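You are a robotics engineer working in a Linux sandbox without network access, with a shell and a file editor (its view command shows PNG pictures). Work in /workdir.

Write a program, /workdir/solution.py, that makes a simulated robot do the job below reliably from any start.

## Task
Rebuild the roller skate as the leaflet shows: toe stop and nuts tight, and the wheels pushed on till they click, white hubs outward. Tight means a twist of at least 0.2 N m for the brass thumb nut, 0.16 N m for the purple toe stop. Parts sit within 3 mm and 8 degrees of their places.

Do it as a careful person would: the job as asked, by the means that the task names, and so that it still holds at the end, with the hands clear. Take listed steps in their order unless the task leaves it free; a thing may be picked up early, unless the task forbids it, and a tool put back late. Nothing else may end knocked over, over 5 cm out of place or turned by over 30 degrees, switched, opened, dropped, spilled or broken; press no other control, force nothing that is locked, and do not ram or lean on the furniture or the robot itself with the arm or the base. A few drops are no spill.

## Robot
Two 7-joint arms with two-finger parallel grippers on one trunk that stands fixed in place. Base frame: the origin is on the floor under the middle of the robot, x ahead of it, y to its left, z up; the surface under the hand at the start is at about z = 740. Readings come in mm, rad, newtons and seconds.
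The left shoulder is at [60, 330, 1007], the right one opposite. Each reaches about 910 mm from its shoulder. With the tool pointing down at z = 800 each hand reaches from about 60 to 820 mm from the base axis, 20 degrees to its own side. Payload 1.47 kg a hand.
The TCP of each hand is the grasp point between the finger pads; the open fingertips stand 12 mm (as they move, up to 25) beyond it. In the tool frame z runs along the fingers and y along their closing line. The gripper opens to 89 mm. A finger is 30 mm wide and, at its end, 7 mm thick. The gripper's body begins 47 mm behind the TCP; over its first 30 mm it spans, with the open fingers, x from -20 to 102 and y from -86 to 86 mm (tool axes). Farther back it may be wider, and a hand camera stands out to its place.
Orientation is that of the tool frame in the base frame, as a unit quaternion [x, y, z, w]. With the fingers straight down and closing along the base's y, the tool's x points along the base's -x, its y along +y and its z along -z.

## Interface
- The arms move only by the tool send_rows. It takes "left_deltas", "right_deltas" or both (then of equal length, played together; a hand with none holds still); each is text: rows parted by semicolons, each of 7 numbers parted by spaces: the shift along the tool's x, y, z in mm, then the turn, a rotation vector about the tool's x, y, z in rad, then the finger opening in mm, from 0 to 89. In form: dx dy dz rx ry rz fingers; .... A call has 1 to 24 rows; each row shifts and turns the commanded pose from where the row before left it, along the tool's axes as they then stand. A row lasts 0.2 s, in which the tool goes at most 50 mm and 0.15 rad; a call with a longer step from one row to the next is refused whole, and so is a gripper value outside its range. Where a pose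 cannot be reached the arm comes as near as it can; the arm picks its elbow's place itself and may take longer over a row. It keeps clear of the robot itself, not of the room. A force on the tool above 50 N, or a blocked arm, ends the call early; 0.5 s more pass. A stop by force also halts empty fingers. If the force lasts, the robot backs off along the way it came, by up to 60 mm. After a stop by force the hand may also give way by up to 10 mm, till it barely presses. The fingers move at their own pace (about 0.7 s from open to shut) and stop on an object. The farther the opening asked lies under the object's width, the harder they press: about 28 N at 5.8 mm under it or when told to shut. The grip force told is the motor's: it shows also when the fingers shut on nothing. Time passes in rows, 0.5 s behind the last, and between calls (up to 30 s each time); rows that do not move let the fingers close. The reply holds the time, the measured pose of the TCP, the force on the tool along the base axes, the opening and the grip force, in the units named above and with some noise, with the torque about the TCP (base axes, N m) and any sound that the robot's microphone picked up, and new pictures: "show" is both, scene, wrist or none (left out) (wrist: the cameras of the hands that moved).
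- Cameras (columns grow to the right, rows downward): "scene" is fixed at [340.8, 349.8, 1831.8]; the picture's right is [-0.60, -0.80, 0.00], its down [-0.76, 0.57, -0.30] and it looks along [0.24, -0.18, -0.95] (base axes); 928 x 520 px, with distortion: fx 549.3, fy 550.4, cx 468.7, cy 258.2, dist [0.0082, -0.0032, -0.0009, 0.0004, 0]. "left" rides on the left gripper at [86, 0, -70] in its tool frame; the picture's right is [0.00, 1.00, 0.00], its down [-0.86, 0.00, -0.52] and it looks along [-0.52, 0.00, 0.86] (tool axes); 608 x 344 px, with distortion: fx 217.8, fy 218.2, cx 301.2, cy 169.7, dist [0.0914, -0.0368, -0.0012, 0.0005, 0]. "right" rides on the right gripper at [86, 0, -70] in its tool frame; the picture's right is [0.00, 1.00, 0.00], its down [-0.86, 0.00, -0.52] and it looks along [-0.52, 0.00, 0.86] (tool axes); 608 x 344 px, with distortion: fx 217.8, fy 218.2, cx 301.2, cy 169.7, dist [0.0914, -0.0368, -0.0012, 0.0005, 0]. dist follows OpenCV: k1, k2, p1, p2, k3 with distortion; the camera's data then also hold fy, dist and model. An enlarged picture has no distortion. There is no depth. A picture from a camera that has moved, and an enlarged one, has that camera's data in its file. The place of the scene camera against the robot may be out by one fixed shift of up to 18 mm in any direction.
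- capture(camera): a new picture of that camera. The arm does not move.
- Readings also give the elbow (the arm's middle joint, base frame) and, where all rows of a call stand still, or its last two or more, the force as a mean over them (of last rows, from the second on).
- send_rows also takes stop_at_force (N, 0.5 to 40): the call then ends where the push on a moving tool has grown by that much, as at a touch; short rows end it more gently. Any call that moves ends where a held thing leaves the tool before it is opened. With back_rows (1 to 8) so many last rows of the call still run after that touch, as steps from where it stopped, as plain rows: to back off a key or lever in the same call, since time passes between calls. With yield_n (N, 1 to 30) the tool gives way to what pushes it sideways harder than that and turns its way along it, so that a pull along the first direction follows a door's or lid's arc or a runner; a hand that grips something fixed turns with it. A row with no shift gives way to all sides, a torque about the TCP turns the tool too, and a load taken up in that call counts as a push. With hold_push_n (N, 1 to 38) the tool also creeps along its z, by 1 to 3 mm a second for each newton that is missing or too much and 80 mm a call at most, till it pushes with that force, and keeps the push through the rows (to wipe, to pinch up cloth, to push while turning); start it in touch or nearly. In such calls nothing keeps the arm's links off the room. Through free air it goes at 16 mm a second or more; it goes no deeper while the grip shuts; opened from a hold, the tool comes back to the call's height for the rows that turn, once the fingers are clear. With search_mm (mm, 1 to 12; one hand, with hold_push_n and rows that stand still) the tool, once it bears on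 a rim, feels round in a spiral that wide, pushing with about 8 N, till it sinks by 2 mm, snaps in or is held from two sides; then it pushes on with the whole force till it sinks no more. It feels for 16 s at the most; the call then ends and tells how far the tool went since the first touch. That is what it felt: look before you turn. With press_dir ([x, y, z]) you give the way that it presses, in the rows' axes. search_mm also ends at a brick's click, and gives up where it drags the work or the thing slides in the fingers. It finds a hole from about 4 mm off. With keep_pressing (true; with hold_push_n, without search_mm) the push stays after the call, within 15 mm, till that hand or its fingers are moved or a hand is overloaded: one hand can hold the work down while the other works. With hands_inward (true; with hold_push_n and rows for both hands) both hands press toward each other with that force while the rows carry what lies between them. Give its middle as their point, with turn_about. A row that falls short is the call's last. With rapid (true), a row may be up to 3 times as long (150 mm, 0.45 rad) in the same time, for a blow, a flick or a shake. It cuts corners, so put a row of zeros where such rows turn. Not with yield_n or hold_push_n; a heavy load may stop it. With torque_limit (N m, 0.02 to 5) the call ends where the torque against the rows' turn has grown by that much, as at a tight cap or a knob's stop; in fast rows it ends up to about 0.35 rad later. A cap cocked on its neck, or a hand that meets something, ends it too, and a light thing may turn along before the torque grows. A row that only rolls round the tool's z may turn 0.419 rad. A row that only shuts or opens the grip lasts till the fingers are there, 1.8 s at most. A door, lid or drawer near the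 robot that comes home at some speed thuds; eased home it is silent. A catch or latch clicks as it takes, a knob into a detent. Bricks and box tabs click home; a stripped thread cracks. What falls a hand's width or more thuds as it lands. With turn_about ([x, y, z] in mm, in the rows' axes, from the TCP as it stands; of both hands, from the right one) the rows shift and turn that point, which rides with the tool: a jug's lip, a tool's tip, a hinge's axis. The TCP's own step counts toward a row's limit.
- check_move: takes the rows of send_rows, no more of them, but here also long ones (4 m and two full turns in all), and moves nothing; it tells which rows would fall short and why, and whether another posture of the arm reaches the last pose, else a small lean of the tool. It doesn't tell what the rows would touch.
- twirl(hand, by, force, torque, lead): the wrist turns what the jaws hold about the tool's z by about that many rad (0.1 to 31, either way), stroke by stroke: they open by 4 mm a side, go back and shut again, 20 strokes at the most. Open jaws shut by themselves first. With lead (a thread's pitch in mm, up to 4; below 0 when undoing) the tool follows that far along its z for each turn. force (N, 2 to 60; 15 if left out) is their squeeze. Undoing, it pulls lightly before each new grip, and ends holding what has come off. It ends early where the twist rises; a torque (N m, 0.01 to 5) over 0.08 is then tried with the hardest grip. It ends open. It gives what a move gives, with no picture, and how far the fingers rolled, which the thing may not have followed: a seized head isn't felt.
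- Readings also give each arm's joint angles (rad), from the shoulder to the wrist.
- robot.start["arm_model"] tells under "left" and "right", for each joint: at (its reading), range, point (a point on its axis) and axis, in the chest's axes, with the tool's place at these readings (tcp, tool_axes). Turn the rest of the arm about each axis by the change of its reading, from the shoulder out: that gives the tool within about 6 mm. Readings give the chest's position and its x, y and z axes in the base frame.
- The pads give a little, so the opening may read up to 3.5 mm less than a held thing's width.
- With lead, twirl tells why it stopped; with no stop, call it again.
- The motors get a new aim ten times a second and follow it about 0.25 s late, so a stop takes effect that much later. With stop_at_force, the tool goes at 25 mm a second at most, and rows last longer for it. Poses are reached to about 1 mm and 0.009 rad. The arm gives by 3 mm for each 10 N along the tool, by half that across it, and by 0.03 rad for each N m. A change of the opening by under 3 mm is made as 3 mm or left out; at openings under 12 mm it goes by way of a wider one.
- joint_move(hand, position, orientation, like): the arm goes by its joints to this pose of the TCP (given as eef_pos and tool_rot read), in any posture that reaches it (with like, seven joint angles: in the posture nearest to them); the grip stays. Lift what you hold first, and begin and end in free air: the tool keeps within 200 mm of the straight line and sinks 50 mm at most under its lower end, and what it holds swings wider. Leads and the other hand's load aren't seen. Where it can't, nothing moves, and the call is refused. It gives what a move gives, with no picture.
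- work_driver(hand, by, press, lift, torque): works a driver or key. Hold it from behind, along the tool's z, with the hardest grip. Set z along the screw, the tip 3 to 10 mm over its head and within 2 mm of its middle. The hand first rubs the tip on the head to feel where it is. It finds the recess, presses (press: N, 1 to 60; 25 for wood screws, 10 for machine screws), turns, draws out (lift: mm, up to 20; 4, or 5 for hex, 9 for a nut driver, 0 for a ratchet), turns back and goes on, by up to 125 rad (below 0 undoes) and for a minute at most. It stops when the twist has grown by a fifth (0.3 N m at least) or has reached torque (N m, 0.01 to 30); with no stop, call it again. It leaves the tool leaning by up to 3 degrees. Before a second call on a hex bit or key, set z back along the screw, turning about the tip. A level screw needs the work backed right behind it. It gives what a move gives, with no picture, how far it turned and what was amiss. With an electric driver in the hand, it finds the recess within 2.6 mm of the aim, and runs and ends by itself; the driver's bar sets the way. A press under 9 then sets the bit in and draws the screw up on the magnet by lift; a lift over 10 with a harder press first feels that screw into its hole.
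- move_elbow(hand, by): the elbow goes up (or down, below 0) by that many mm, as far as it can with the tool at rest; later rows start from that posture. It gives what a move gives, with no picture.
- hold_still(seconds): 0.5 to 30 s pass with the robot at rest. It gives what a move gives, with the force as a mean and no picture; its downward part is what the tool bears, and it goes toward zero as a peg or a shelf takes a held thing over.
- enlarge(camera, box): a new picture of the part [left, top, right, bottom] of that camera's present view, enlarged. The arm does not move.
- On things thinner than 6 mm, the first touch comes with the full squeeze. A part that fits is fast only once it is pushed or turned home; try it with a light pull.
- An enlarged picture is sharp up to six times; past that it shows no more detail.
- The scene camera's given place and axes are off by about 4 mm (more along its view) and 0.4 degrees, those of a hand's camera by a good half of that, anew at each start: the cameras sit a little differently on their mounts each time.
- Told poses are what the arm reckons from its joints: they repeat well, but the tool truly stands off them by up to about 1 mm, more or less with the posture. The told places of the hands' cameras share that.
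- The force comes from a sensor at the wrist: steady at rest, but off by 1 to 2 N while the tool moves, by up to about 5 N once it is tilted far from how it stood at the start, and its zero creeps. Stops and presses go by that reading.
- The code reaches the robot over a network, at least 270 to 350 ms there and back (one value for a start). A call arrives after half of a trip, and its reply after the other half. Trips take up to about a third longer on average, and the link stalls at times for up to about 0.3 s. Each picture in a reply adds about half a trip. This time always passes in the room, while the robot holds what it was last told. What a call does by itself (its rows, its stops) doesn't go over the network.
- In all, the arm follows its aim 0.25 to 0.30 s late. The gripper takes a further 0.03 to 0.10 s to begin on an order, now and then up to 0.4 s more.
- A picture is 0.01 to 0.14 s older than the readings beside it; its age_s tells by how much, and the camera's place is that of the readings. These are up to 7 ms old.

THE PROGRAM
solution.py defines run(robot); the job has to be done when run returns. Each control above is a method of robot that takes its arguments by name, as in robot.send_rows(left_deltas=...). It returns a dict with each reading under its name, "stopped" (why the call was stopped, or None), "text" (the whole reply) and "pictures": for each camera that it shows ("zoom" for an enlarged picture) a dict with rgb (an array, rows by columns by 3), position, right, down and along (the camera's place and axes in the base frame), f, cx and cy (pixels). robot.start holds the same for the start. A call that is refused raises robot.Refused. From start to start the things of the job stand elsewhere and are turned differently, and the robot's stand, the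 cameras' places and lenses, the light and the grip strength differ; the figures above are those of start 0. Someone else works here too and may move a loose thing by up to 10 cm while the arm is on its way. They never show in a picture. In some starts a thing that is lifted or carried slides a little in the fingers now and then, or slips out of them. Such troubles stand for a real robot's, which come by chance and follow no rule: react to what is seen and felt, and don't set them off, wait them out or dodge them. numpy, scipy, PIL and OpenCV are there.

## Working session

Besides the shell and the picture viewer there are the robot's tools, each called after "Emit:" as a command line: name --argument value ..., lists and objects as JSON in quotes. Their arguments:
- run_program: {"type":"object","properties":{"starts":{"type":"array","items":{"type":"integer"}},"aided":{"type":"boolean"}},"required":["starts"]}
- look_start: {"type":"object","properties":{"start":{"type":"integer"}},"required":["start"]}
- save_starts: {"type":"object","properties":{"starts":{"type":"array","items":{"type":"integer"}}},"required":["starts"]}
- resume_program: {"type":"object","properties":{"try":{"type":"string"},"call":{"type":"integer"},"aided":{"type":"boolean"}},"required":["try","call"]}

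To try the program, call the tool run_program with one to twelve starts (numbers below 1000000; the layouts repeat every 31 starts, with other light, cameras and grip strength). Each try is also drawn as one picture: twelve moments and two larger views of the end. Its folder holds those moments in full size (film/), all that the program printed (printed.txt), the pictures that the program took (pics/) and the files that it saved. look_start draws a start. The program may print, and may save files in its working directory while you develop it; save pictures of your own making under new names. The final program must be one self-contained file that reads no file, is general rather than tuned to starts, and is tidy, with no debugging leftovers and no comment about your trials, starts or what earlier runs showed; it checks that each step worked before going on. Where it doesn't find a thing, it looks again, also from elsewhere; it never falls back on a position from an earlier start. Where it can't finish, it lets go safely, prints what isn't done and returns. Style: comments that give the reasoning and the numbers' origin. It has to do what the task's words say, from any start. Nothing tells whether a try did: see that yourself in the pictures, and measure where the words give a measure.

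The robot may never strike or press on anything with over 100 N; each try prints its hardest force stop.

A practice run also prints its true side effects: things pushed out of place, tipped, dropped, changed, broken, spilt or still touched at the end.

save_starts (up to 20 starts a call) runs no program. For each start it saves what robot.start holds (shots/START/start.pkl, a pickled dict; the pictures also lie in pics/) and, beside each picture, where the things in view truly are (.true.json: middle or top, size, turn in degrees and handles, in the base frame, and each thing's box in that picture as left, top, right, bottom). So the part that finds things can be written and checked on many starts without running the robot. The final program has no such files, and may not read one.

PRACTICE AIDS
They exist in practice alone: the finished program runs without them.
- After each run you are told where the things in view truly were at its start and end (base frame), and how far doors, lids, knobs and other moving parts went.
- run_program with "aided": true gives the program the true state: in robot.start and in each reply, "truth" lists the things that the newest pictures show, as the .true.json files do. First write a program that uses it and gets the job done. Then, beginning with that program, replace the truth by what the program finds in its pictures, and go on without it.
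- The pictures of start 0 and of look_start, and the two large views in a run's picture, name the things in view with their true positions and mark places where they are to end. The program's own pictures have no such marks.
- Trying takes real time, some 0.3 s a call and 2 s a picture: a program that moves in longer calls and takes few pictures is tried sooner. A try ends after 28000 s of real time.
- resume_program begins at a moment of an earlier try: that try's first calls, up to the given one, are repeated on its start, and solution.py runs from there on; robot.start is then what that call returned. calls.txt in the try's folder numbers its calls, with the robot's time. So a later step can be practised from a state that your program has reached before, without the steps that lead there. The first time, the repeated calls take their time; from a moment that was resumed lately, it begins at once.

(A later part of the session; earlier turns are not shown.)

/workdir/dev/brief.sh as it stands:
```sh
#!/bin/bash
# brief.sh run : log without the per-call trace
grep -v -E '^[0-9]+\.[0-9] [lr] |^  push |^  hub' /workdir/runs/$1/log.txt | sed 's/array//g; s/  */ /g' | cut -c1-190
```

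Emit:
resume_program --try "053_start46" --call 295

```text
start 46: the program ran to its end; ended at 2162 s after 773 calls; force stops 0; side effects: none; picture: runs/054_start46/film.png
truly, at the start (base frame, mm): steel washer middle [676.0, 204.0, 760.0], turned -101.0 degrees; orange cushion middle [687.0, 258.0, 756.0], turned -101.0 degrees; blue cushion middle [698.0, 312.0, 755.0], turned -101.0 degrees; steel washer middle [709.0, 366.0, 760.0], turned -101.0 degrees; skate truck middle [610.0, 399.0, 773.0], turned -11.0 degrees; steel washer middle [743.0, -160.0, 760.0], turned -113.0 degrees; orange cushion middle [721.0, -211.0, 756.0], turned -113.0 degrees; blue cushion middle [699.0, -261.0, 755.0], turned -113.0 degrees; steel washer middle [677.0, -312.0, 760.0], turned -113.0 degrees; skate truck middle [577.0, -283.0, 773.0], turned -23.0 degrees; pink wheel middle [573.0, 222.0, 780.0], turned -79.0 degrees; pink wheel middle [586.0, 289.0, 780.0], turned -79.0 degrees; brass thumb nut middle [720.0, 423.0, 755.0], turned -101.0 degrees; pink wheel middle [647.0, -116.0, 780.0], turned -136.0 degrees; pink wheel middle [621.0, -179.0, 780.0], turned -136.0 degrees; brass thumb nut middle [655.0, -365.0, 755.0], turned -113.0 degrees
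truly, at the end (base frame, mm): steel washer middle [760.0, 111.0, 946.0], turned 9.0 degrees; orange cushion middle [761.0, 110.0, 921.0], turned -69.0 degrees; blue cushion middle [760.0, 110.0, 938.0], turned -27.0 degrees; steel washer middle [760.0, 110.0, 912.0], turned -65.0 degrees; skate truck middle [773.0, 110.0, 926.0], turned 1.0 degrees; steel washer middle [676.0, 110.0, 946.0], turned 137.0 degrees; orange cushion middle [675.0, 110.0, 921.0], turned -170.0 degrees; blue cushion middle [676.0, 109.0, 938.0], turned -4.0 degrees; steel washer middle [676.0, 110.0, 912.0], turned -20.0 degrees; skate truck middle [663.0, 109.0, 926.0], turned 180.0 degrees; pink wheel middle [783.0, 162.0, 942.0], turned -179.0 degrees; pink wheel middle [653.0, 161.0, 942.0], turned 0.0 degrees; brass thumb nut middle [676.0, 110.0, 954.0], turned 173.0 degrees; pink wheel middle [785.0, 59.0, 942.0], turned 1.0 degrees; pink wheel middle [652.0, 58.0, 942.0], turned 0.0 degrees; brass thumb nut middle [760.0, 110.0, 954.0], turned 179.0 degrees
NOTE resuming (np.float64(0.7985005498765895), '/workdir/runs/053_start46/ck295.pkl')
== turn over truck: right cost 4.65 w 7.2 z [ 0.39 -0.1  -0.92] [ 659.59   29.07 1001.22] fit
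front blue cushion: the blue cushion slipped out of the fingers; trying again
rear brass thumb nut: the brass thumb nut slipped out of the fingers; trying again
rear brass thumb nut: the brass thumb nut slipped out of the fingers; trying again
== turn over brass thumb nut: left cost 24.21 w 11.0 z [ 0.17  0.04 -0.98]  
front brass thumb nut: the brass thumb nut has not taken the thread, so it must be upside down; trying again
== turn over brass thumb nut: left cost 8.28 w 26.0 z [ 0.16  0.06 -0.98] [ 659.59   29.07 1023.14] fit
front right wheel: the wheel is not where it was; trying again
front left wheel: the wheel slipped out of the fingers; trying again
Done: the skate is rebuilt.
```

View /workdir/runs/054_start46/film.png

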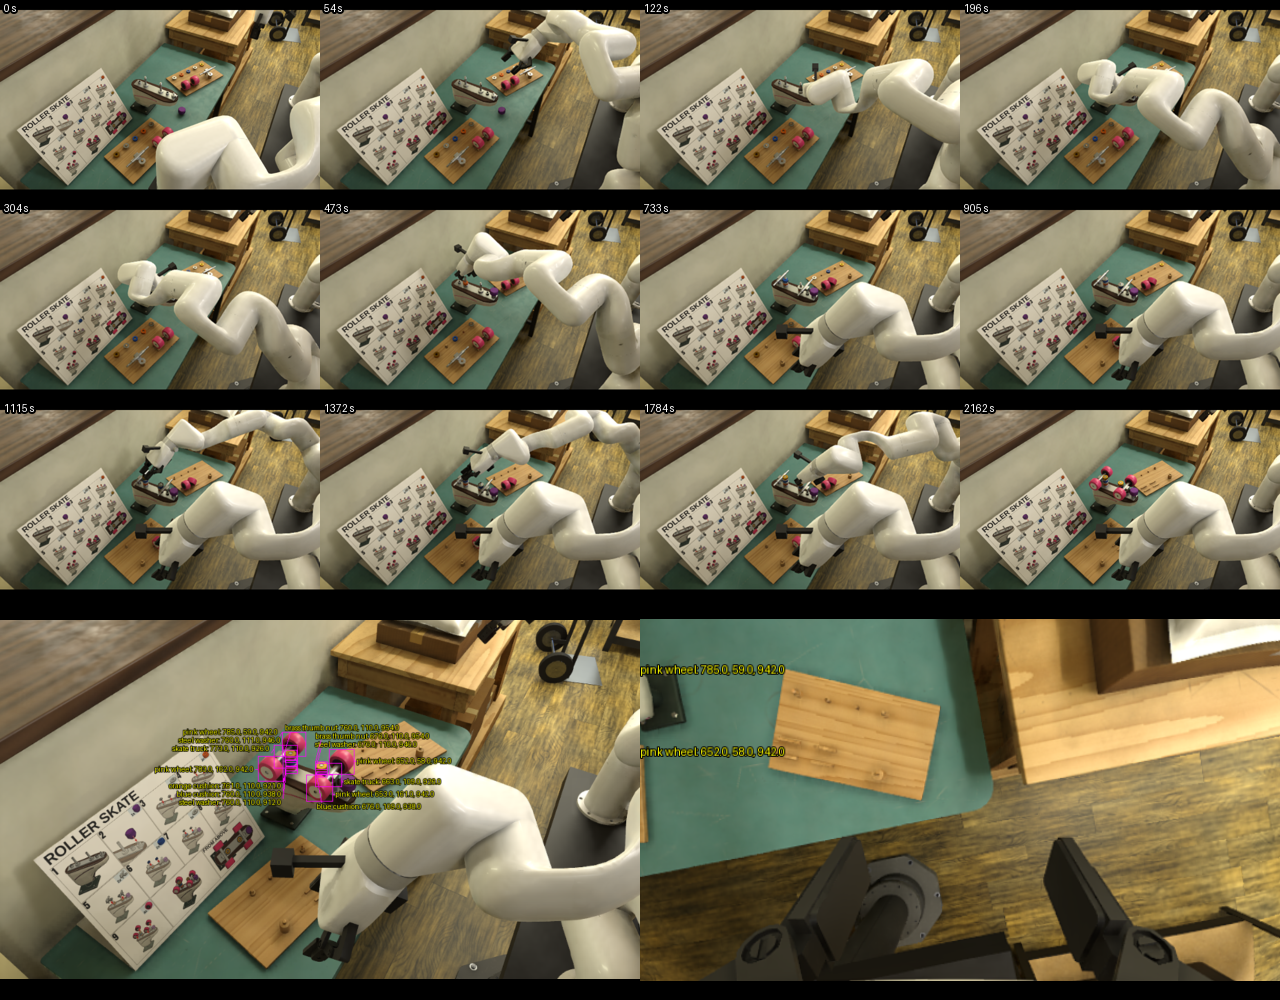

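```bash
cd /workdir/dev; ./brief.sh 054_start46 | grep -v -E '^ +(step|stroke)' | head -220
```

```text
NOTE resuming (np.float64(0.7985005498765895), '/workdir/runs/053_start46/ck295.pkl')
CHECKPOINT 297
== turn over truck: right cost 4.65 w 7.2 z [ 0.39 -0.1 -0.92] [ 659.59 29.07 1001.22] fit
 pick truck 0.7 (([ 731.17, -192.75, 759.24]), ([-0.22, 0.42, 0.67]), ([-0. , 0. , -0.24]))
 held 0.73 [-0.24 0.17 -0.17] [-0.05 0.17 -0.05] slid 0.81 [ 0.32 0.16 -2.61] [-0.12 -1.55 -0.04]
 handed 13.6 [-0.1 2.3 0.8] [-0.6 -0.2 -1.6] [ 0.18 -0.49 -0.45]
 held 0.69 [-0.89 0.53 -0.28] [-0.02 0.01 0.06] slid 0.7 [-1.05 0.21 -0.98] [-1.88 0.96 0.1 ]
 host 0.78 [-0.36 -1.62 0.26] pin 0.3 [0.07 0.17 0. ]
 pressed 18.66 [ 0.08 -0.48 18.66]
 felt -0.36 [ 0.37 -0.4 -0.36]
 seated 0.65 [-0.57 0.75 0.85] [ 0.59 -0.14 -1.26]
CHECKPOINT 325
== rear blue cushion: left cost 2.40 from [700.48 312.03 756.29] z [ 0.31 -0.56 -0.77] -> [ 0.63 0.11 -0.77] arc 0
 pick blue cushion 0.75 (([698.68, 310.66, 756.67]), ([-1.8 , -1.36, 0.38]), ([0., 0., 0.]))
 held 0.72 [-0.66 0.11 -0.22] [0.01 0.09 0. ] slid 0.82 [-0.86 0.13 -1.78] [0.03 0.72 0. ]
 host 0.83 [-0.6 0.8 0.68] pin 0.73 [-0. -0.05 0. ]
 pressed -1.15 [-0.48 0.25 -0.96]
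 seated 0.68 [ 0.49 -0.1 0.95] [-0.48 0.53 -0. ]
CHECKPOINT 342
== front blue cushion: right cost 1.68 from [ 699.54 -262.21 756.08] z [ 0.64 0.07 -0.77] -> [ 0.63 0.11 -0.77] arc 0
 pick blue cushion 0.74 (([ 700.01, -262.75, 757.5 ]), ([ 0.47, -0.54, 1.42]), ([ 0., 0., -0.]))
front blue cushion: the blue cushion slipped out of the fingers; trying again
 wide blue cushion [ 680.04 -106.66 755. ] [[709.0, -155.0, 756.0]]
 stray 0.86 [ 707.8 -154.6 759.31] [-0.02 0.02 1. ]
 two looks 0.69 [ 708.17 -155.39 756.67] [ 0. -0. 1.] leaning 0.7 [ 708.19 -155.37 756.67] [0.02 0.02 1. ]
 air 1.2
 room -0.6 True
== front blue cushion: right cost 2.39 from [ 708.26 -155.53 755.51] z [ 0.47 -0.17 -0.87] -> [ 0.49 0.09 -0.87] arc 0
 pick blue cushion 0.8 (([ 708.51, -155.24, 757.33]), ([0.25, 0.29, 1.82]), ([ 0., -0., 0.]))
 held 0.7 [0.29 0.04 0. ] [-0. 0.02 0. ] slid 0.73 [-0.55 0.08 -1.86] [ 0.57 3.53 -0.05]
 host 0.75 [-0.97 0.2 0.89] pin 0.66 [ 0.02 -0.08 0.01]
 pressed -0.59 [-0.33 -0.08 -0.7 ]
 seated 0.64 [-0.7 -0.49 0.78] [0.05 2.82 0. ]
CHECKPOINT 372
== upper rear steel washer: left cost 3.42 from [678.8 204.19 761.29] z [-0.02 -0.77 -0.64] -> [ 0.72 0.26 -0.64] arc 0
 pick steel washer 0.76 (([676.55, 202.44, 761.83]), ([-2.24, -1.74, 0.54]), ([ 0., -0., 0.]))
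 held 0.81 [-0.64 0.37 -0.21] [-0. -0.02 0. ] slid 0.81 [-0.64 0.37 -0.2 ] [-0.09 -0.37 -0. ]
 host 0.81 [-0.77 0.63 1.29] pin 0.76 [-0.07 -0.06 0.01]
 pressed -0.45 [-0.39 0.35 -0.78]
 seated 0.61 [ 0.28 0.4 -0.16] [0.19 0.37 0. ]
CHECKPOINT 390
== upper front steel washer: right cost 2.09 from [ 743.63 -161.43 761.08] z [ 0.36 0.54 -0.77] -> [ 0.63 0.11 -0.77] arc 0
 pick steel washer 0.87 (([ 742.92, -161.06, 762.58]), ([-0.71, 0.37, 1.49]), ([-0., 0., -0.]))
 held 0.76 [ 0.5 -0.15 0.25] [-0. 0.06 0. ] slid 0.81 [ 0.56 -0.15 0.92] [-0. 0.59 0. ]
 host 0.88 [-1.18 0.13 1.33] pin 0.82 [ 0.03 -0.11 0.01]
 pressed -0.15 [ 0.29 -0.07 -0.09]
 seated 0.68 [-0.12 -0.55 0.68] [ 0.97 0.06 -0. ]
CHECKPOINT 408
== rear brass thumb nut: left cost 5.77 from [722.75 422.81 756.29] z [ 0.4 -0.5 -0.77] -> [ 0.49 0.41 -0.77] arc 110
 pick brass thumb nut 0.58 (([721.53, 421.63, 756.93]), ([-1.22, -1.19, 0.64]), ([-0., 0., 0.]))
rear brass thumb nut: the brass thumb nut slipped out of the fingers; trying again
 wide brass thumb nut [721.25 278. 755. ] [[707.0, 268.0, 756.0], [812.0, 284.0, 746.0], [835.0, 281.0, 746.0], [813.0, 308.0, 746.0], [836.0, 304.0, 746.0], [829.0, 357.0, 746.0]]
 stray 0.63 [707.66 268.1 764.92] [1. 0. 0.]
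 two looks 0.67 [707.48 267.99 763.07] [ 1. -0. 0.] leaning 0.68 [707.5 267.98 763.09] [ 1. 0. -0.01]
 air 0.3
 room -0.8 True
== rear brass thumb nut: right cost 10.39 from [ 654.26 -365.74 756.08] z [ 0.42 0.64 -0.64] -> [ 0.38 0.66 -0.64] arc 60
 pick brass thumb nut 0.61 (([ 654.49, -365.8 , 756.14]), ([ 0.23, -0.06, 0.06]), ([ 0., -0., -0.]))
rear brass thumb nut: the brass thumb nut slipped out of the fingers; trying again
 wide brass thumb nut [ 710.94 -118.87 755. ] [[701.0, -159.0, 756.0], [661.0, -97.0, 756.0], [639.0, -86.0, 756.0], [694.0, -182.0, 756.0]]
 stray 0.81 [ 700.16 -162.64 756.41] [-0.03 0.01 1. ]
 two looks 0.69 [ 700.45 -162.92 756.35] [-0. 0. -1.] leaning 0.69 [ 700.26 -162.83 756.4 ] [-0.04 0.02 1. ]
 air 0.8
 room -0.6 True
== rear brass thumb nut: right cost 15.32 from [ 700.43 -163.02 755.51] z [-0.13 0.75 -0.64] -> [ 0.38 0.66 -0.64] arc 60
 pick brass thumb nut 0.59 (([ 700.07, -162.48, 754.38]), ([-0.35, 0.54, -1.12]), ([-0., 0., -0.]))
 held 0.63 [0.52 0.54 0.12] [-0. 0. 0.] slid 0.66 [ 0.03 0.7 -0.73] [1.86 5.56 0.08]
 host 0.81 [-0.92 0.19 2.07] pin 0.82 [ 0.02 -0.02 0.01]
 felt 7.58 [-0.56 0.18 7.58]
 top -1.75
 top -0.58
 top 0.63
 top 0.16
 top -0.0
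 top 0.59
 tightened 0.166 drift 0.057 8
 tightened 0.295 drift 0.114 7
 seated 0.57 [ 0.09 -0.14 0.21] [-0.27 -0.82 0. ]
CHECKPOINT 704
== turn over brass thumb nut: left cost 24.21 w 11.0 z [ 0.17 0.04 -0.98] 
 pick brass thumb nut 0.58 (([704.34, 266.88, 762.48]), ([-3.13, -1.11, -0.27]), ([ 0. , 0. , -0.03]))
 lay down left 16.79 [519.38 108.21 754.68] [0.71 0. 0.71]
 wide brass thumb nut [519.38 108.21 755. ] [[515.0, 105.0, 746.0], [452.0, 72.0, 746.0], [450.0, 42.0, 746.0], [450.0, 96.0, 746.0], [426.0, 39.0, 746.0], [454.0, 120.0, 746.0]]
 stray 0.86 [514.9 104.63 746.63] [0. 0.02 1. ]
 two looks 0.74 [514.9 104.54 746.03] [-0. -0. -1.] leaning 0.75 [514.88 104.57 746.05] [-0.02 -0. 1. ]
 air 0.5
 room 0.0 True
== front brass thumb nut: left cost 4.52 from [514.89 104.53 745.51] z [ 0.32 0.38 -0.87] -> [ 0.25 0.43 -0.87] arc 140
 pick brass thumb nut 0.72 (([512.82, 106.39, 742.2 ]), ([-2.07, 1.86, -3.31]), ([-0., 0., 0.]))
 held 0.55 [-0.28 0.64 -0. ] [ 0.01 0.11 -0. ] slid 0.59 [-1.23 0.63 -2.49] [ 0.17 0.07 -0. ]
 host 0.74 [-0.89 1.4 1.14] pin 0.69 [-0.01 -0.16 -0. ]
 felt -1.33 [-0.67 0.72 -1.33]
 top -7.88
front brass thumb nut: the brass thumb nut has not taken the thread, so it must be upside down; trying again
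== turn over brass thumb nut: left cost 8.28 w 26.0 z [ 0.16 0.06 -0.98] [ 659.59 29.07 1023.14] fit
 pick brass thumb nut 0.47 (([674.3 , 108.44, 953.29]), ([-2.98, -0.81, -0.62]), ([ 0., -0., 0.]))
 held 0.36 [ 0.45 -0.2 -0.44] [-0.01 -0.16 -0. ] slid 0.52 [ 2.13 -0.17 1.08] [-0.08 -0.95 -0. ]
 handed 26.9 [-0.8 -0.6 -0.1] [0.3 1.5 1.3] [ 0.16 0.51 -0.15]
 held 0.6 [-0.37 -0.53 -0.11] [0.01 0.05 0. ] slid 0.64 [-0.33 -0.64 -1.33] [ 0.55 1.07 -0.1 ]
 host 0.79 [-1.12 0.45 0.57] pin 0.84 [ 0.06 -0.12 0. ]
 felt 8.18 [-0.29 1.44 8.19]
 top -0.05
 top -0.29
 top 0.27
 top -0.15
 tightened 0.289 drift 0.032 8
 seated 0.61 [ 0.35 -1.45 2.22] [-0.93 -0.3 -0. ]
CHECKPOINT 929
== rear left wheel: left cost 3.59 from [575.27 221.94 780.79] z [ 0.17 -0.03 -0.98] -> [ 0.5 -0. -0.87] arc 0
 pick wheel 0.63 (([572.95, 220.41, 779. ]), ([-2.32, -1.53, -1.79]), ([-0. , 0. , 0.01]))
 held 0.55 [-0.08 -0.48 0.17] [-0.01 0.15 0. ] slid 0.78 [-1.94 -0.56 2.4 ] [ 0.19 -0.34 -0.02]
 host 0.6 [-1.22 -0.99 -0.13] pin 0.27 [-0.13 0.01 0.17]
 pressed 2.05 [ 0.13 -0.76 2.12]
 seated 0.7 [-0.33 0.01 -0.34] [ 0.12 -0.08 -0. ]
CHECKPOINT 955
== rear right wheel: right cost 3.65 from [ 648.63 -116.6 780.58] z [ 0.25 0.14 -0.96] -> [ 0.63 0.22 -0.75] arc 0
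 pick wheel 0.71 (([ 647.75, -117.03, 778.94]), ([-0.88, -0.43, -1.64]), ([ 0. , -0. , 0.19]))
 held 0.83 [-0.12 0.23 -0.27] [ 0. 0.02 -0. ] slid 0.82 [-0.66 0.16 0.1 ] [ 0.09 -0.05 -0. ]
 host 0.74 [-1.45 -0.61 0.58] pin 0.34 [-0.17 -0. -0.07]
 pressed 0.87 [-0.1 -0.21 0.96]
 seated 0.61 [-1.87 -1.22 -0.74] [ 0.94 -1.2 0.01]
CHECKPOINT 980
== front right wheel: right cost 3.25 from [ 621.38 -178.9 780.58] z [ 0.25 0.14 -0.96] -> [ 0.49 0.21 -0.84] arc 0
 pick wheel 0.07 (([ 629.92, -171.27, 780.13]), ([ 8.54, 7.64, -0.46]), ([-0. , 0. , -1.74]))
front right wheel: the wheel is not where it was; trying again
 wide wheel [ 621.38 -178.9 755. ] [[631.0, -148.0, 765.0], [606.0, -177.0, 765.0], [660.0, -173.0, 765.0]]
 stray 0.44 [ 623.03 -110.24 780.44] [ 1. -0. -0.02]
 two looks 0.3 [ 622.84 -111.15 784.05] [ 1. -0. -0.01] leaning 0.31 [ 623.13 -111.32 784.16] [ 1. -0. -0.02]
 air 7.3
 room 0.8 False
 stray 0.38 [ 630.5 -159.55 774.32] [-0.86 -0.01 0.52]
 two looks 0.19 [ 631.22 -165.63 780.98] [1. 0. 0.] leaning 0.52 [ 630.2 -160.24 781.99] [-0.9 -0.04 0.44]
 air 2.7
 room -0.3 True
== front right wheel: right cost 3.16 from [ 630.2 -160.24 781.99] z [ 0.09 0.17 -0.98] -> [ 0.72 0.56 -0.41] arc 0
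 pick wheel 0.59 (([ 630.2 , -159.76, 781.19]), ([-0. , 0.47, -0.8 ]), ([-0. , -0. , -0.65]))
 held 0.55 [-0.03 -0.15 -0.18] [ 0. 0.1 -0. ] slid 0.71 [-2.17 -0.11 0.23] [ 0.03 0.56 -0. ]
 host 0.56 [-0.84 -0.02 0.15] pin 0.4 [-0.1 0. -0.17]
 pressed 1.2 [-0.23 -0.05 1.37]
 seated 0.6 [ 1.67 -0.05 0.07] [-0.27 -0.04 0. ]
CHECKPOINT 1017
== front left wheel: left cost 3.34 from [588.67 288.6 780.79] z [ 0.12 -0.25 -0.96] -> [ 0.84 -0.24 -0.49] arc 0
 pick wheel 0.58 (([586.93, 287.13, 778.66]), ([-1.74, -1.47, -2.14]), ([-0. , 0. , 0.05]))
front left wheel: the wheel slipped out of the fingers; trying again
 wide wheel [587.19 286.77 755. ] [[594.0, 308.0, 765.0], [623.0, 334.0, 765.0], [585.0, 347.0, 765.0]]
 stray 0.76 [601.07 324.62 767.84] [-0.03 0.16 -0.99]
 two looks 0.43 [601.25 325.82 769. ] [-0. -0.01 1. ] leaning 0.75 [601.07 324.47 769.8 ] [-0.03 0.16 -0.99]
 air 1.0
 room 0.2 True
== front left wheel: left cost 8.29 from [601.07 324.47 769.8 ] z [ 0.59 0.66 -0.47] -> [ 0.33 0.33 -0.88] arc 0
 pick wheel 0.7 (([598.73, 325.53, 768.18]), ([-2.34, 1.06, -1.62]), ([-0., 0., -0.]))
 held 0.7 [0.26 0.28 0.33] [-0.01 0.05 0. ] slid 0.79 [-0.2 0.27 1.9 ] [-0.14 0.25 -0.01]
 host 0.73 [ 0.04 -0.63 -0.54] pin 0.25 [0.11 0. 0.29]
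 pressed 0.45 [ 1.02 -1.18 0.14]
 seated 0.79 [ 0.06 -1.2 -0.87] [ 0.84 0.28 -0. ]
CHECKPOINT 1059
 inspect rear left wheel 0.73 [-1.01 -0.99 1.27]
 inspect front left wheel 0.71 [-0.15 0.54 -0.33]
 inspect rear right wheel 0.75 [ 0.69 0.46 -0.34]
 inspect front right wheel 0.73 [-0.18 -0.71 0.55]
Done: the skate is rebuilt.
```

Emit:
run_program --starts '[93,94,95,96,97,98,99,100]'

```text
start 93: the program ran to its end; ended at 1628 s after 829 calls; force stops 0; side effects: none; picture: runs/055_start93/film.png
truly, at the start (base frame, mm): steel washer middle [690.0, 341.0, 760.0], turned -88.0 degrees; orange cushion middle [688.0, 396.0, 756.0], turned -88.0 degrees; blue cushion middle [686.0, 451.0, 755.0], turned -88.0 degrees; steel washer middle [684.0, 506.0, 760.0], turned -88.0 degrees; skate truck middle [580.0, 515.0, 773.0], turned 2.0 degrees; steel washer middle [753.0, -40.0, 760.0], turned -90.0 degrees; orange cushion middle [753.0, -95.0, 756.0], turned -90.0 degrees; blue cushion middle [753.0, -150.0, 755.0], turned -90.0 degrees; steel washer middle [754.0, -205.0, 760.0], turned -90.0 degrees; skate truck middle [650.0, -219.0, 773.0], turned 0.0 degrees; pink wheel middle [585.0, 334.0, 780.0], turned -65.0 degrees; pink wheel middle [583.0, 402.0, 780.0], turned -65.0 degrees; brass thumb nut middle [682.0, 564.0, 755.0], turned -88.0 degrees; pink wheel middle [648.0, -38.0, 780.0], turned -112.0 degrees; pink wheel middle [648.0, -106.0, 780.0], turned -112.0 degrees; brass thumb nut middle [754.0, -263.0, 755.0], turned -90.0 degrees
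truly, at the end (base frame, mm): steel washer middle [761.0, 110.0, 912.0], turned -161.0 degrees; orange cushion middle [761.0, 110.0, 921.0], turned -57.0 degrees; blue cushion middle [761.0, 110.0, 938.0], turned -22.0 degrees; steel washer middle [760.0, 110.0, 946.0], turned -21.0 degrees; skate truck middle [663.0, 109.0, 926.0], turned 180.0 degrees; steel washer middle [676.0, 109.0, 912.0], turned -51.0 degrees; orange cushion middle [676.0, 109.0, 921.0], turned -101.0 degrees; blue cushion middle [675.0, 110.0, 938.0], turned -130.0 degrees; steel washer middle [676.0, 110.0, 946.0], turned -37.0 degrees; skate truck middle [773.0, 110.0, 926.0], turned 1.0 degrees; pink wheel middle [652.0, 160.0, 941.0], turned 0.0 degrees; pink wheel middle [783.0, 162.0, 942.0], turned -179.0 degrees; brass thumb nut middle [760.0, 110.0, 954.0], turned 16.0 degrees; pink wheel middle [785.0, 59.0, 942.0], turned 1.0 degrees; pink wheel middle [652.0, 58.0, 942.0], turned 0.0 degrees; brass thumb nut middle [676.0, 110.0, 954.0], turned 31.0 degrees
front brass thumb nut: the fingers closed to 0.0 mm on the brass thumb nut; trying again
Not done: front left wheel not heard to click; front left wheel not seen with its white hub outward.

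start 94: the program ran to its end; ended at 1595 s after 748 calls; force stops 0; side effects: none; picture: runs/055_start94/film.png
truly, at the start (base frame, mm): steel washer middle [651.0, 203.0, 760.0], turned -107.0 degrees; orange cushion middle [668.0, 255.0, 756.0], turned -107.0 degrees; blue cushion middle [684.0, 308.0, 755.0], turned -107.0 degrees; steel washer middle [701.0, 360.0, 760.0], turned -107.0 degrees; skate truck middle [605.0, 404.0, 773.0], turned -17.0 degrees; steel washer middle [709.0, -66.0, 760.0], turned -96.0 degrees; orange cushion middle [703.0, -121.0, 756.0], turned -96.0 degrees; blue cushion middle [698.0, -176.0, 755.0], turned -96.0 degrees; steel washer middle [692.0, -230.0, 760.0], turned -96.0 degrees; skate truck middle [588.0, -233.0, 773.0], turned -6.0 degrees; pink wheel middle [550.0, 232.0, 780.0], turned -85.0 degrees; pink wheel middle [570.0, 297.0, 780.0], turned -85.0 degrees; brass thumb nut middle [718.0, 416.0, 755.0], turned -107.0 degrees; pink wheel middle [605.0, -53.0, 780.0], turned -118.0 degrees; pink wheel middle [598.0, -120.0, 780.0], turned -118.0 degrees; brass thumb nut middle [687.0, -288.0, 755.0], turned -96.0 degrees
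truly, at the end (base frame, mm): steel washer middle [759.0, 110.0, 946.0], turned 8.0 degrees; orange cushion middle [760.0, 110.0, 921.0], turned -68.0 degrees; blue cushion middle [760.0, 110.0, 938.0], turned -39.0 degrees; steel washer middle [760.0, 110.0, 912.0], turned -69.0 degrees; skate truck middle [663.0, 110.0, 926.0], turned -178.0 degrees; steel washer middle [676.0, 110.0, 912.0], turned -108.0 degrees; orange cushion middle [676.0, 109.0, 921.0], turned -19.0 degrees; blue cushion middle [676.0, 109.0, 938.0], turned -99.0 degrees; steel washer middle [676.0, 110.0, 946.0], turned -30.0 degrees; skate truck middle [773.0, 111.0, 926.0], turned 0.0 degrees; pink wheel middle [651.0, 161.0, 942.0], turned -178.0 degrees; pink wheel middle [784.0, 162.0, 942.0], turned 180.0 degrees; brass thumb nut middle [760.0, 110.0, 954.0], turned -5.0 degrees; pink wheel middle [783.0, 59.0, 942.0], turned 0.0 degrees; pink wheel middle [654.0, 58.0, 942.0], turned 2.0 degrees; brass thumb nut middle [676.0, 110.0, 954.0], turned 45.0 degrees
Done: the skate is rebuilt.

start 95: the program ran to its end; ended at 1525 s after 786 calls; force stops 0; side effects: none; picture: runs/055_start95/film.png
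truly, at the start (base frame, mm): steel washer middle [730.0, 364.0, 760.0], turned -86.0 degrees; orange cushion middle [727.0, 419.0, 756.0], turned -86.0 degrees; blue cushion middle [723.0, 474.0, 755.0], turned -86.0 degrees; steel washer middle [720.0, 529.0, 760.0], turned -86.0 degrees; skate truck middle [615.0, 535.0, 773.0], turned 4.0 degrees; steel washer middle [752.0, -137.0, 760.0], turned -79.0 degrees; orange cushion middle [762.0, -191.0, 756.0], turned -79.0 degrees; blue cushion middle [773.0, -245.0, 755.0], turned -79.0 degrees; steel washer middle [783.0, -299.0, 760.0], turned -79.0 degrees; skate truck middle [684.0, -331.0, 773.0], turned 11.0 degrees; pink wheel middle [625.0, 354.0, 780.0], turned -64.0 degrees; pink wheel middle [621.0, 422.0, 780.0], turned -64.0 degrees; brass thumb nut middle [716.0, 587.0, 755.0], turned -86.0 degrees; pink wheel middle [648.0, -154.0, 780.0], turned -102.0 degrees; pink wheel middle [661.0, -220.0, 780.0], turned -102.0 degrees; brass thumb nut middle [794.0, -356.0, 755.0], turned -79.0 degrees
truly, at the end (base frame, mm): steel washer middle [760.0, 110.0, 946.0], turned -165.0 degrees; orange cushion middle [760.0, 111.0, 921.0], turned -58.0 degrees; blue cushion middle [761.0, 110.0, 938.0], turned -28.0 degrees; steel washer middle [759.0, 110.0, 912.0], turned -81.0 degrees; skate truck middle [773.0, 111.0, 926.0], turned 0.0 degrees; steel washer middle [676.0, 109.0, 946.0], turned -30.0 degrees; orange cushion middle [676.0, 110.0, 921.0], turned -91.0 degrees; blue cushion middle [676.0, 109.0, 938.0], turned -23.0 degrees; steel washer middle [676.0, 109.0, 912.0], turned -79.0 degrees; skate truck middle [663.0, 109.0, 926.0], turned -179.0 degrees; pink wheel middle [651.0, 161.0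, 942.0], turned -179.0 degrees; pink wheel middle [784.0, 162.0, 942.0], turned -180.0 degrees; brass thumb nut middle [760.0, 110.0, 954.0], turned -10.0 degrees; pink wheel middle [653.0, 58.0, 942.0], turned 1.0 degrees; pink wheel middle [784.0, 59.0, 942.0], turned 0.0 degrees; brass thumb nut middle [676.0, 110.0, 954.0], turned 54.0 degrees
Done: the skate is rebuilt.

start 96: the program ran to its end; ended at 1776 s after 923 calls; force stops 1, the hardest at 50 N; side effects: none; picture: runs/055_start96/film.png
truly, at the start (base frame, mm): steel washer middle [710.0, 342.0, 760.0], turned -88.0 degrees; orange cushion middle [708.0, 397.0, 756.0], turned -88.0 degrees; blue cushion middle [706.0, 452.0, 755.0], turned -88.0 degrees; steel washer middle [704.0, 507.0, 760.0], turned -88.0 degrees; skate truck middle [599.0, 516.0, 773.0], turned 2.0 degrees; steel washer middle [721.0, -139.0, 760.0], turned -69.0 degrees; orange cushion middle [740.0, -191.0, 756.0], turned -69.0 degrees; blue cushion middle [760.0, -242.0, 755.0], turned -69.0 degrees; steel washer middle [780.0, -293.0, 760.0], turned -69.0 degrees; skate truck middle [688.0, -343.0, 773.0], turned 21.0 degrees; pink wheel middle [605.0, 336.0, 780.0], turned -65.0 degrees; pink wheel middle [602.0, 403.0, 780.0], turned -65.0 degrees; brass thumb nut middle [701.0, 565.0, 755.0], turned -88.0 degrees; pink wheel middle [622.0, -174.0, 780.0], turned -92.0 degrees; pink wheel middle [646.0, -238.0, 780.0], turned -92.0 degrees; brass thumb nut middle [801.0, -348.0, 755.0], turned -69.0 degrees
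truly, at the end (base frame, mm): steel washer middle [760.0, 110.0, 912.0], turned -162.0 degrees; orange cushion middle [761.0, 110.0, 921.0], turned -51.0 degrees; blue cushion middle [761.0, 110.0, 938.0], turned -22.0 degrees; steel washer middle [760.0, 111.0, 946.0], turned -21.0 degrees; skate truck middle [773.0, 111.0, 926.0], turned 0.0 degrees; steel washer middle [676.0, 109.0, 946.0], turned -33.0 degrees; orange cushion middle [676.0, 110.0, 921.0], turned -134.0 degrees; blue cushion middle [676.0, 110.0, 938.0], turned -65.0 degrees; steel washer middle [676.0, 110.0, 912.0], turned -69.0 degrees; skate truck middle [663.0, 109.0, 926.0], turned -180.0 degrees; pink wheel middle [652.0, 161.0, 942.0], turned -180.0 degrees; pink wheel middle [784.0, 162.0, 942.0], turned -180.0 degrees; brass thumb nut middle [760.0, 110.0, 954.0], turned 14.0 degrees; pink wheel middle [784.0, 59.0, 942.0], turned 0.0 degrees; pink wheel middle [652.0, 58.0, 942.0], turned 0.0 degrees; brass thumb nut middle [676.0, 110.0, 954.0], turned -26.0 degrees
front orange cushion: the orange cushion slipped out of the fingers; trying again
front blue cushion: the blue cushion slipped out of the fingers; trying again
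front blue cushion: the blue cushion slipped out of the fingers; trying again
Done: the skate is rebuilt.

start 97: the program ran to its end; ended at 1679 s after 809 calls; force stops 0; side effects: none; picture: runs/055_start97/film.png
truly, at the start (base frame, mm): steel washer middle [710.0, 253.0, 760.0], turned -77.0 degrees; orange cushion middle [698.0, 307.0, 756.0], turned -77.0 degrees; blue cushion middle [686.0, 360.0, 755.0], turned -77.0 degrees; steel washer middle [674.0, 414.0, 760.0], turned -77.0 degrees; skate truck middle [569.0, 404.0, 773.0], turned 13.0 degrees; steel washer middle [694.0, -95.0, 760.0], turned -92.0 degrees; orange cushion middle [692.0, -150.0, 756.0], turned -92.0 degrees; blue cushion middle [691.0, -205.0, 755.0], turned -92.0 degrees; steel washer middle [690.0, -260.0, 760.0], turned -92.0 degrees; skate truck middle [585.0, -270.0, 773.0], turned -2.0 degrees; pink wheel middle [609.0, 227.0, 780.0], turned -55.0 degrees; pink wheel middle [594.0, 293.0, 780.0], turned -55.0 degrees; brass thumb nut middle [661.0, 471.0, 755.0], turned -77.0 degrees; pink wheel middle [589.0, -89.0, 780.0], turned -114.0 degrees; pink wheel middle [587.0, -157.0, 780.0], turned -114.0 degrees; brass thumb nut middle [688.0, -318.0, 755.0], turned -92.0 degrees
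truly, at the end (base frame, mm): steel washer middle [760.0, 110.0, 912.0], turned -55.0 degrees; orange cushion middle [761.0, 110.0, 921.0], turned -150.0 degrees; blue cushion middle [761.0, 110.0, 938.0], turned -14.0 degrees; steel washer middle [760.0, 110.0, 946.0], turned -7.0 degrees; skate truck middle [773.0, 111.0, 926.0], turned 0.0 degrees; steel washer middle [676.0, 109.0, 946.0], turned -32.0 degrees; orange cushion middle [675.0, 109.0, 921.0], turned 3.0 degrees; blue cushion middle [676.0, 110.0, 938.0], turned -23.0 degrees; steel washer middle [676.0, 110.0, 912.0], turned 3.0 degrees; skate truck middle [663.0, 109.0, 926.0], turned 180.0 degrees; pink wheel middle [785.0, 162.0, 942.0], turned 180.0 degrees; pink wheel middle [652.0, 161.0, 942.0], turned 180.0 degrees; brass thumb nut middle [760.0, 110.0, 954.0], turned 18.0 degrees; pink wheel middle [652.0, 58.0, 942.0], turned 0.0 degrees; pink wheel middle [784.0, 59.0, 942.0], turned 0.0 degrees; brass thumb nut middle [676.0, 110.0, 954.0], turned -63.0 degrees
Done: the skate is rebuilt.

start 98: the program ran to its end; ended at 1563 s after 809 calls; force stops 0; side effects: none; picture: runs/055_start98/film.png
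truly, at the start (base frame, mm): steel washer middle [685.0, 360.0, 760.0], turned -101.0 degrees; orange cushion middle [696.0, 414.0, 756.0], turned -101.0 degrees; blue cushion middle [706.0, 468.0, 755.0], turned -101.0 degrees; steel washer middle [717.0, 522.0, 760.0], turned -101.0 degrees; skate truck middle [617.0, 555.0, 773.0], turned -11.0 degrees; steel washer middle [765.0, -25.0, 760.0], turned -86.0 degrees; orange cushion middle [769.0, -80.0, 756.0], turned -86.0 degrees; blue cushion middle [772.0, -135.0, 755.0], turned -86.0 degrees; steel washer middle [776.0, -190.0, 760.0], turned -86.0 degrees; skate truck middle [673.0, -209.0, 773.0], turned 4.0 degrees; pink wheel middle [582.0, 378.0, 780.0], turned -78.0 degrees; pink wheel middle [595.0, 444.0, 780.0], turned -79.0 degrees; brass thumb nut middle [728.0, 579.0, 755.0], turned -101.0 degrees; pink wheel middle [660.0, -29.0, 780.0], turned -109.0 degrees; pink wheel middle [665.0, -96.0, 780.0], turned -109.0 degrees; brass thumb nut middle [779.0, -248.0, 755.0], turned -86.0 degrees
truly, at the end (base frame, mm): steel washer middle [760.0, 110.0, 946.0], turned -103.0 degrees; orange cushion middle [761.0, 111.0, 921.0], turned -67.0 degrees; blue cushion middle [761.0, 110.0, 938.0], turned -35.0 degrees; steel washer middle [760.0, 110.0, 912.0], turned -91.0 degrees; skate truck middle [663.0, 110.0, 926.0], turned -178.0 degrees; steel washer middle [676.0, 109.0, 912.0], turned -79.0 degrees; orange cushion middle [676.0, 110.0, 921.0], turned -129.0 degrees; blue cushion middle [676.0, 110.0, 938.0], turned -131.0 degrees; steel washer middle [677.0, 110.0, 946.0], turned -40.0 degrees; skate truck middle [773.0, 111.0, 926.0], turned 0.0 degrees; pink wheel middle [650.0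, 161.0, 942.0], turned -178.0 degrees; pink wheel middle [784.0, 162.0, 942.0], turned -180.0 degrees; brass thumb nut middle [760.0, 110.0, 954.0], turned -26.0 degrees; pink wheel middle [654.0, 58.0, 942.0], turned 2.0 degrees; pink wheel middle [784.0, 59.0, 942.0], turned 0.0 degrees; brass thumb nut middle [676.0, 110.0, 954.0], turned -55.0 degrees
Done: the skate is rebuilt.

start 99: the program ran to its end; ended at 982 s after 388 calls; force stops 0; side effects: none; picture: runs/055_start99/film.png
truly, at the start (base frame, mm): steel washer middle [729.0, 320.0, 760.0], turned -91.0 degrees; orange cushion middle [730.0, 375.0, 756.0], turned -91.0 degrees; blue cushion middle [731.0, 430.0, 755.0], turned -91.0 degrees; steel washer middle [732.0, 485.0, 760.0], turned -91.0 degrees; skate truck middle [628.0, 499.0, 773.0], turned -1.0 degrees; steel washer middle [697.0, -146.0, 760.0], turned -83.0 degrees; orange cushion middle [704.0, -200.0, 756.0], turned -83.0 degrees; blue cushion middle [710.0, -255.0, 755.0], turned -83.0 degrees; steel washer middle [716.0, -309.0, 760.0], turned -83.0 degrees; skate truck middle [615.0, -335.0, 773.0], turned 7.0 degrees; pink wheel middle [624.0, 318.0, 780.0], turned -68.0 degrees; pink wheel middle [625.0, 386.0, 780.0], turned -68.0 degrees; brass thumb nut middle [733.0, 543.0, 755.0], turned -91.0 degrees; pink wheel middle [592.0, -155.0, 780.0], turned -106.0 degrees; pink wheel middle [600.0, -222.0, 780.0], turned -106.0 degrees; brass thumb nut middle [723.0, -367.0, 755.0], turned -83.0 degrees
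truly, at the end (base frame, mm): steel washer middle [759.0, 110.0, 912.0], turned -163.0 degrees; orange cushion middle [760.0, 109.0, 921.0], turned -59.0 degrees; blue cushion middle [731.0, 430.0, 755.0], turned -91.0 degrees; steel washer middle [732.0, 485.0, 761.0], turned -91.0 degrees; skate truck middle [772.0, 109.0, 926.0], turned 1.0 degrees; steel washer middle [697.0, -146.0, 760.0], turned -83.0 degrees; orange cushion middle [675.0, 110.0, 921.0], turned 1.0 degrees; blue cushion middle [710.0, -255.0, 755.0], turned -83.0 degrees; steel washer middle [675.0, 110.0, 913.0], turned 8.0 degrees; skate truck middle [616.0, -214.0, 764.0], turned 20.0 degrees; pink wheel middle [624.0, 318.0, 780.0], turned -73.0 degrees; pink wheel middle [625.0, 386.0, 780.0], turned -89.0 degrees; brass thumb nut middle [733.0, 543.0, 755.0], turned -91.0 degrees; pink wheel middle [606.0, -79.0, 755.0], turned -127.0 degrees; pink wheel middle [595.0, -180.0, 770.0], turned -103.0 degrees; brass thumb nut middle [723.0, -367.0, 755.0], turned -83.0 degrees
front truck: the truck slipped out of the fingers; trying again
front truck: the truck slipped out of the fingers; trying again
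DEFEAT a truck is not to be found
Not done: front truck not fitted; rear blue cushion not fitted; front blue cushion not fitted; upper rear steel washer not fitted; upper front steel washer not fitted; rear brass thumb nut not fitted; front brass thumb nut not fitted; rear left wheel not fitted; rear right wheel not fitted; front right wheel not fitted; front left wheel not fitted.

start 100: the program ran to its end; ended at 1640 s after 782 calls; force stops 0; side effects: none; picture: runs/055_start100/film.png
truly, at the start (base frame, mm): steel washer middle [715.0, 357.0, 760.0], turned -88.0 degrees; orange cushion middle [713.0, 412.0, 756.0], turned -88.0 degrees; blue cushion middle [711.0, 467.0, 755.0], turned -88.0 degrees; steel washer middle [709.0, 522.0, 760.0], turned -88.0 degrees; skate truck middle [605.0, 531.0, 773.0], turned 2.0 degrees; steel washer middle [660.0, -81.0, 760.0], turned -71.0 degrees; orange cushion middle [678.0, -133.0, 756.0], turned -71.0 degrees; blue cushion middle [696.0, -185.0, 755.0], turned -71.0 degrees; steel washer middle [714.0, -236.0, 760.0], turned -71.0 degrees; skate truck middle [620.0, -283.0, 773.0], turned 19.0 degrees; pink wheel middle [610.0, 350.0, 780.0], turned -65.0 degrees; pink wheel middle [608.0, 418.0, 780.0], turned -66.0 degrees; brass thumb nut middle [707.0, 580.0, 755.0], turned -88.0 degrees; pink wheel middle [560.0, -112.0, 780.0], turned -94.0 degrees; pink wheel middle [582.0, -176.0, 780.0], turned -94.0 degrees; brass thumb nut middle [733.0, -291.0, 755.0], turned -71.0 degrees
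truly, at the end (base frame, mm): steel washer middle [760.0, 111.0, 946.0], turned -60.0 degrees; orange cushion middle [760.0, 110.0, 921.0], turned -58.0 degrees; blue cushion middle [760.0, 110.0, 938.0], turned -29.0 degrees; steel washer middle [760.0, 110.0, 912.0], turned -65.0 degrees; skate truck middle [773.0, 110.0, 926.0], turned 1.0 degrees; steel washer middle [676.0, 110.0, 946.0], turned -32.0 degrees; orange cushion middle [675.0, 110.0, 921.0], turned 8.0 degrees; blue cushion middle [676.0, 110.0, 938.0], turned -12.0 degrees; steel washer middle [676.0, 110.0, 912.0], turned 20.0 degrees; skate truck middle [663.0, 109.0, 926.0], turned -179.0 degrees; pink wheel middle [651.0, 161.0, 942.0], turned -179.0 degrees; pink wheel middle [783.0, 162.0, 942.0], turned -179.0 degrees; brass thumb nut middle [760.0, 110.0, 954.0], turned 2.0 degrees; pink wheel middle [653.0, 58.0, 942.0], turned 1.0 degrees; pink wheel middle [785.0, 59.0, 942.0], turned 1.0 degrees; brass thumb nut middle [676.0, 110.0, 954.0], turned 65.0 degrees
Done: the skate is rebuilt.
```

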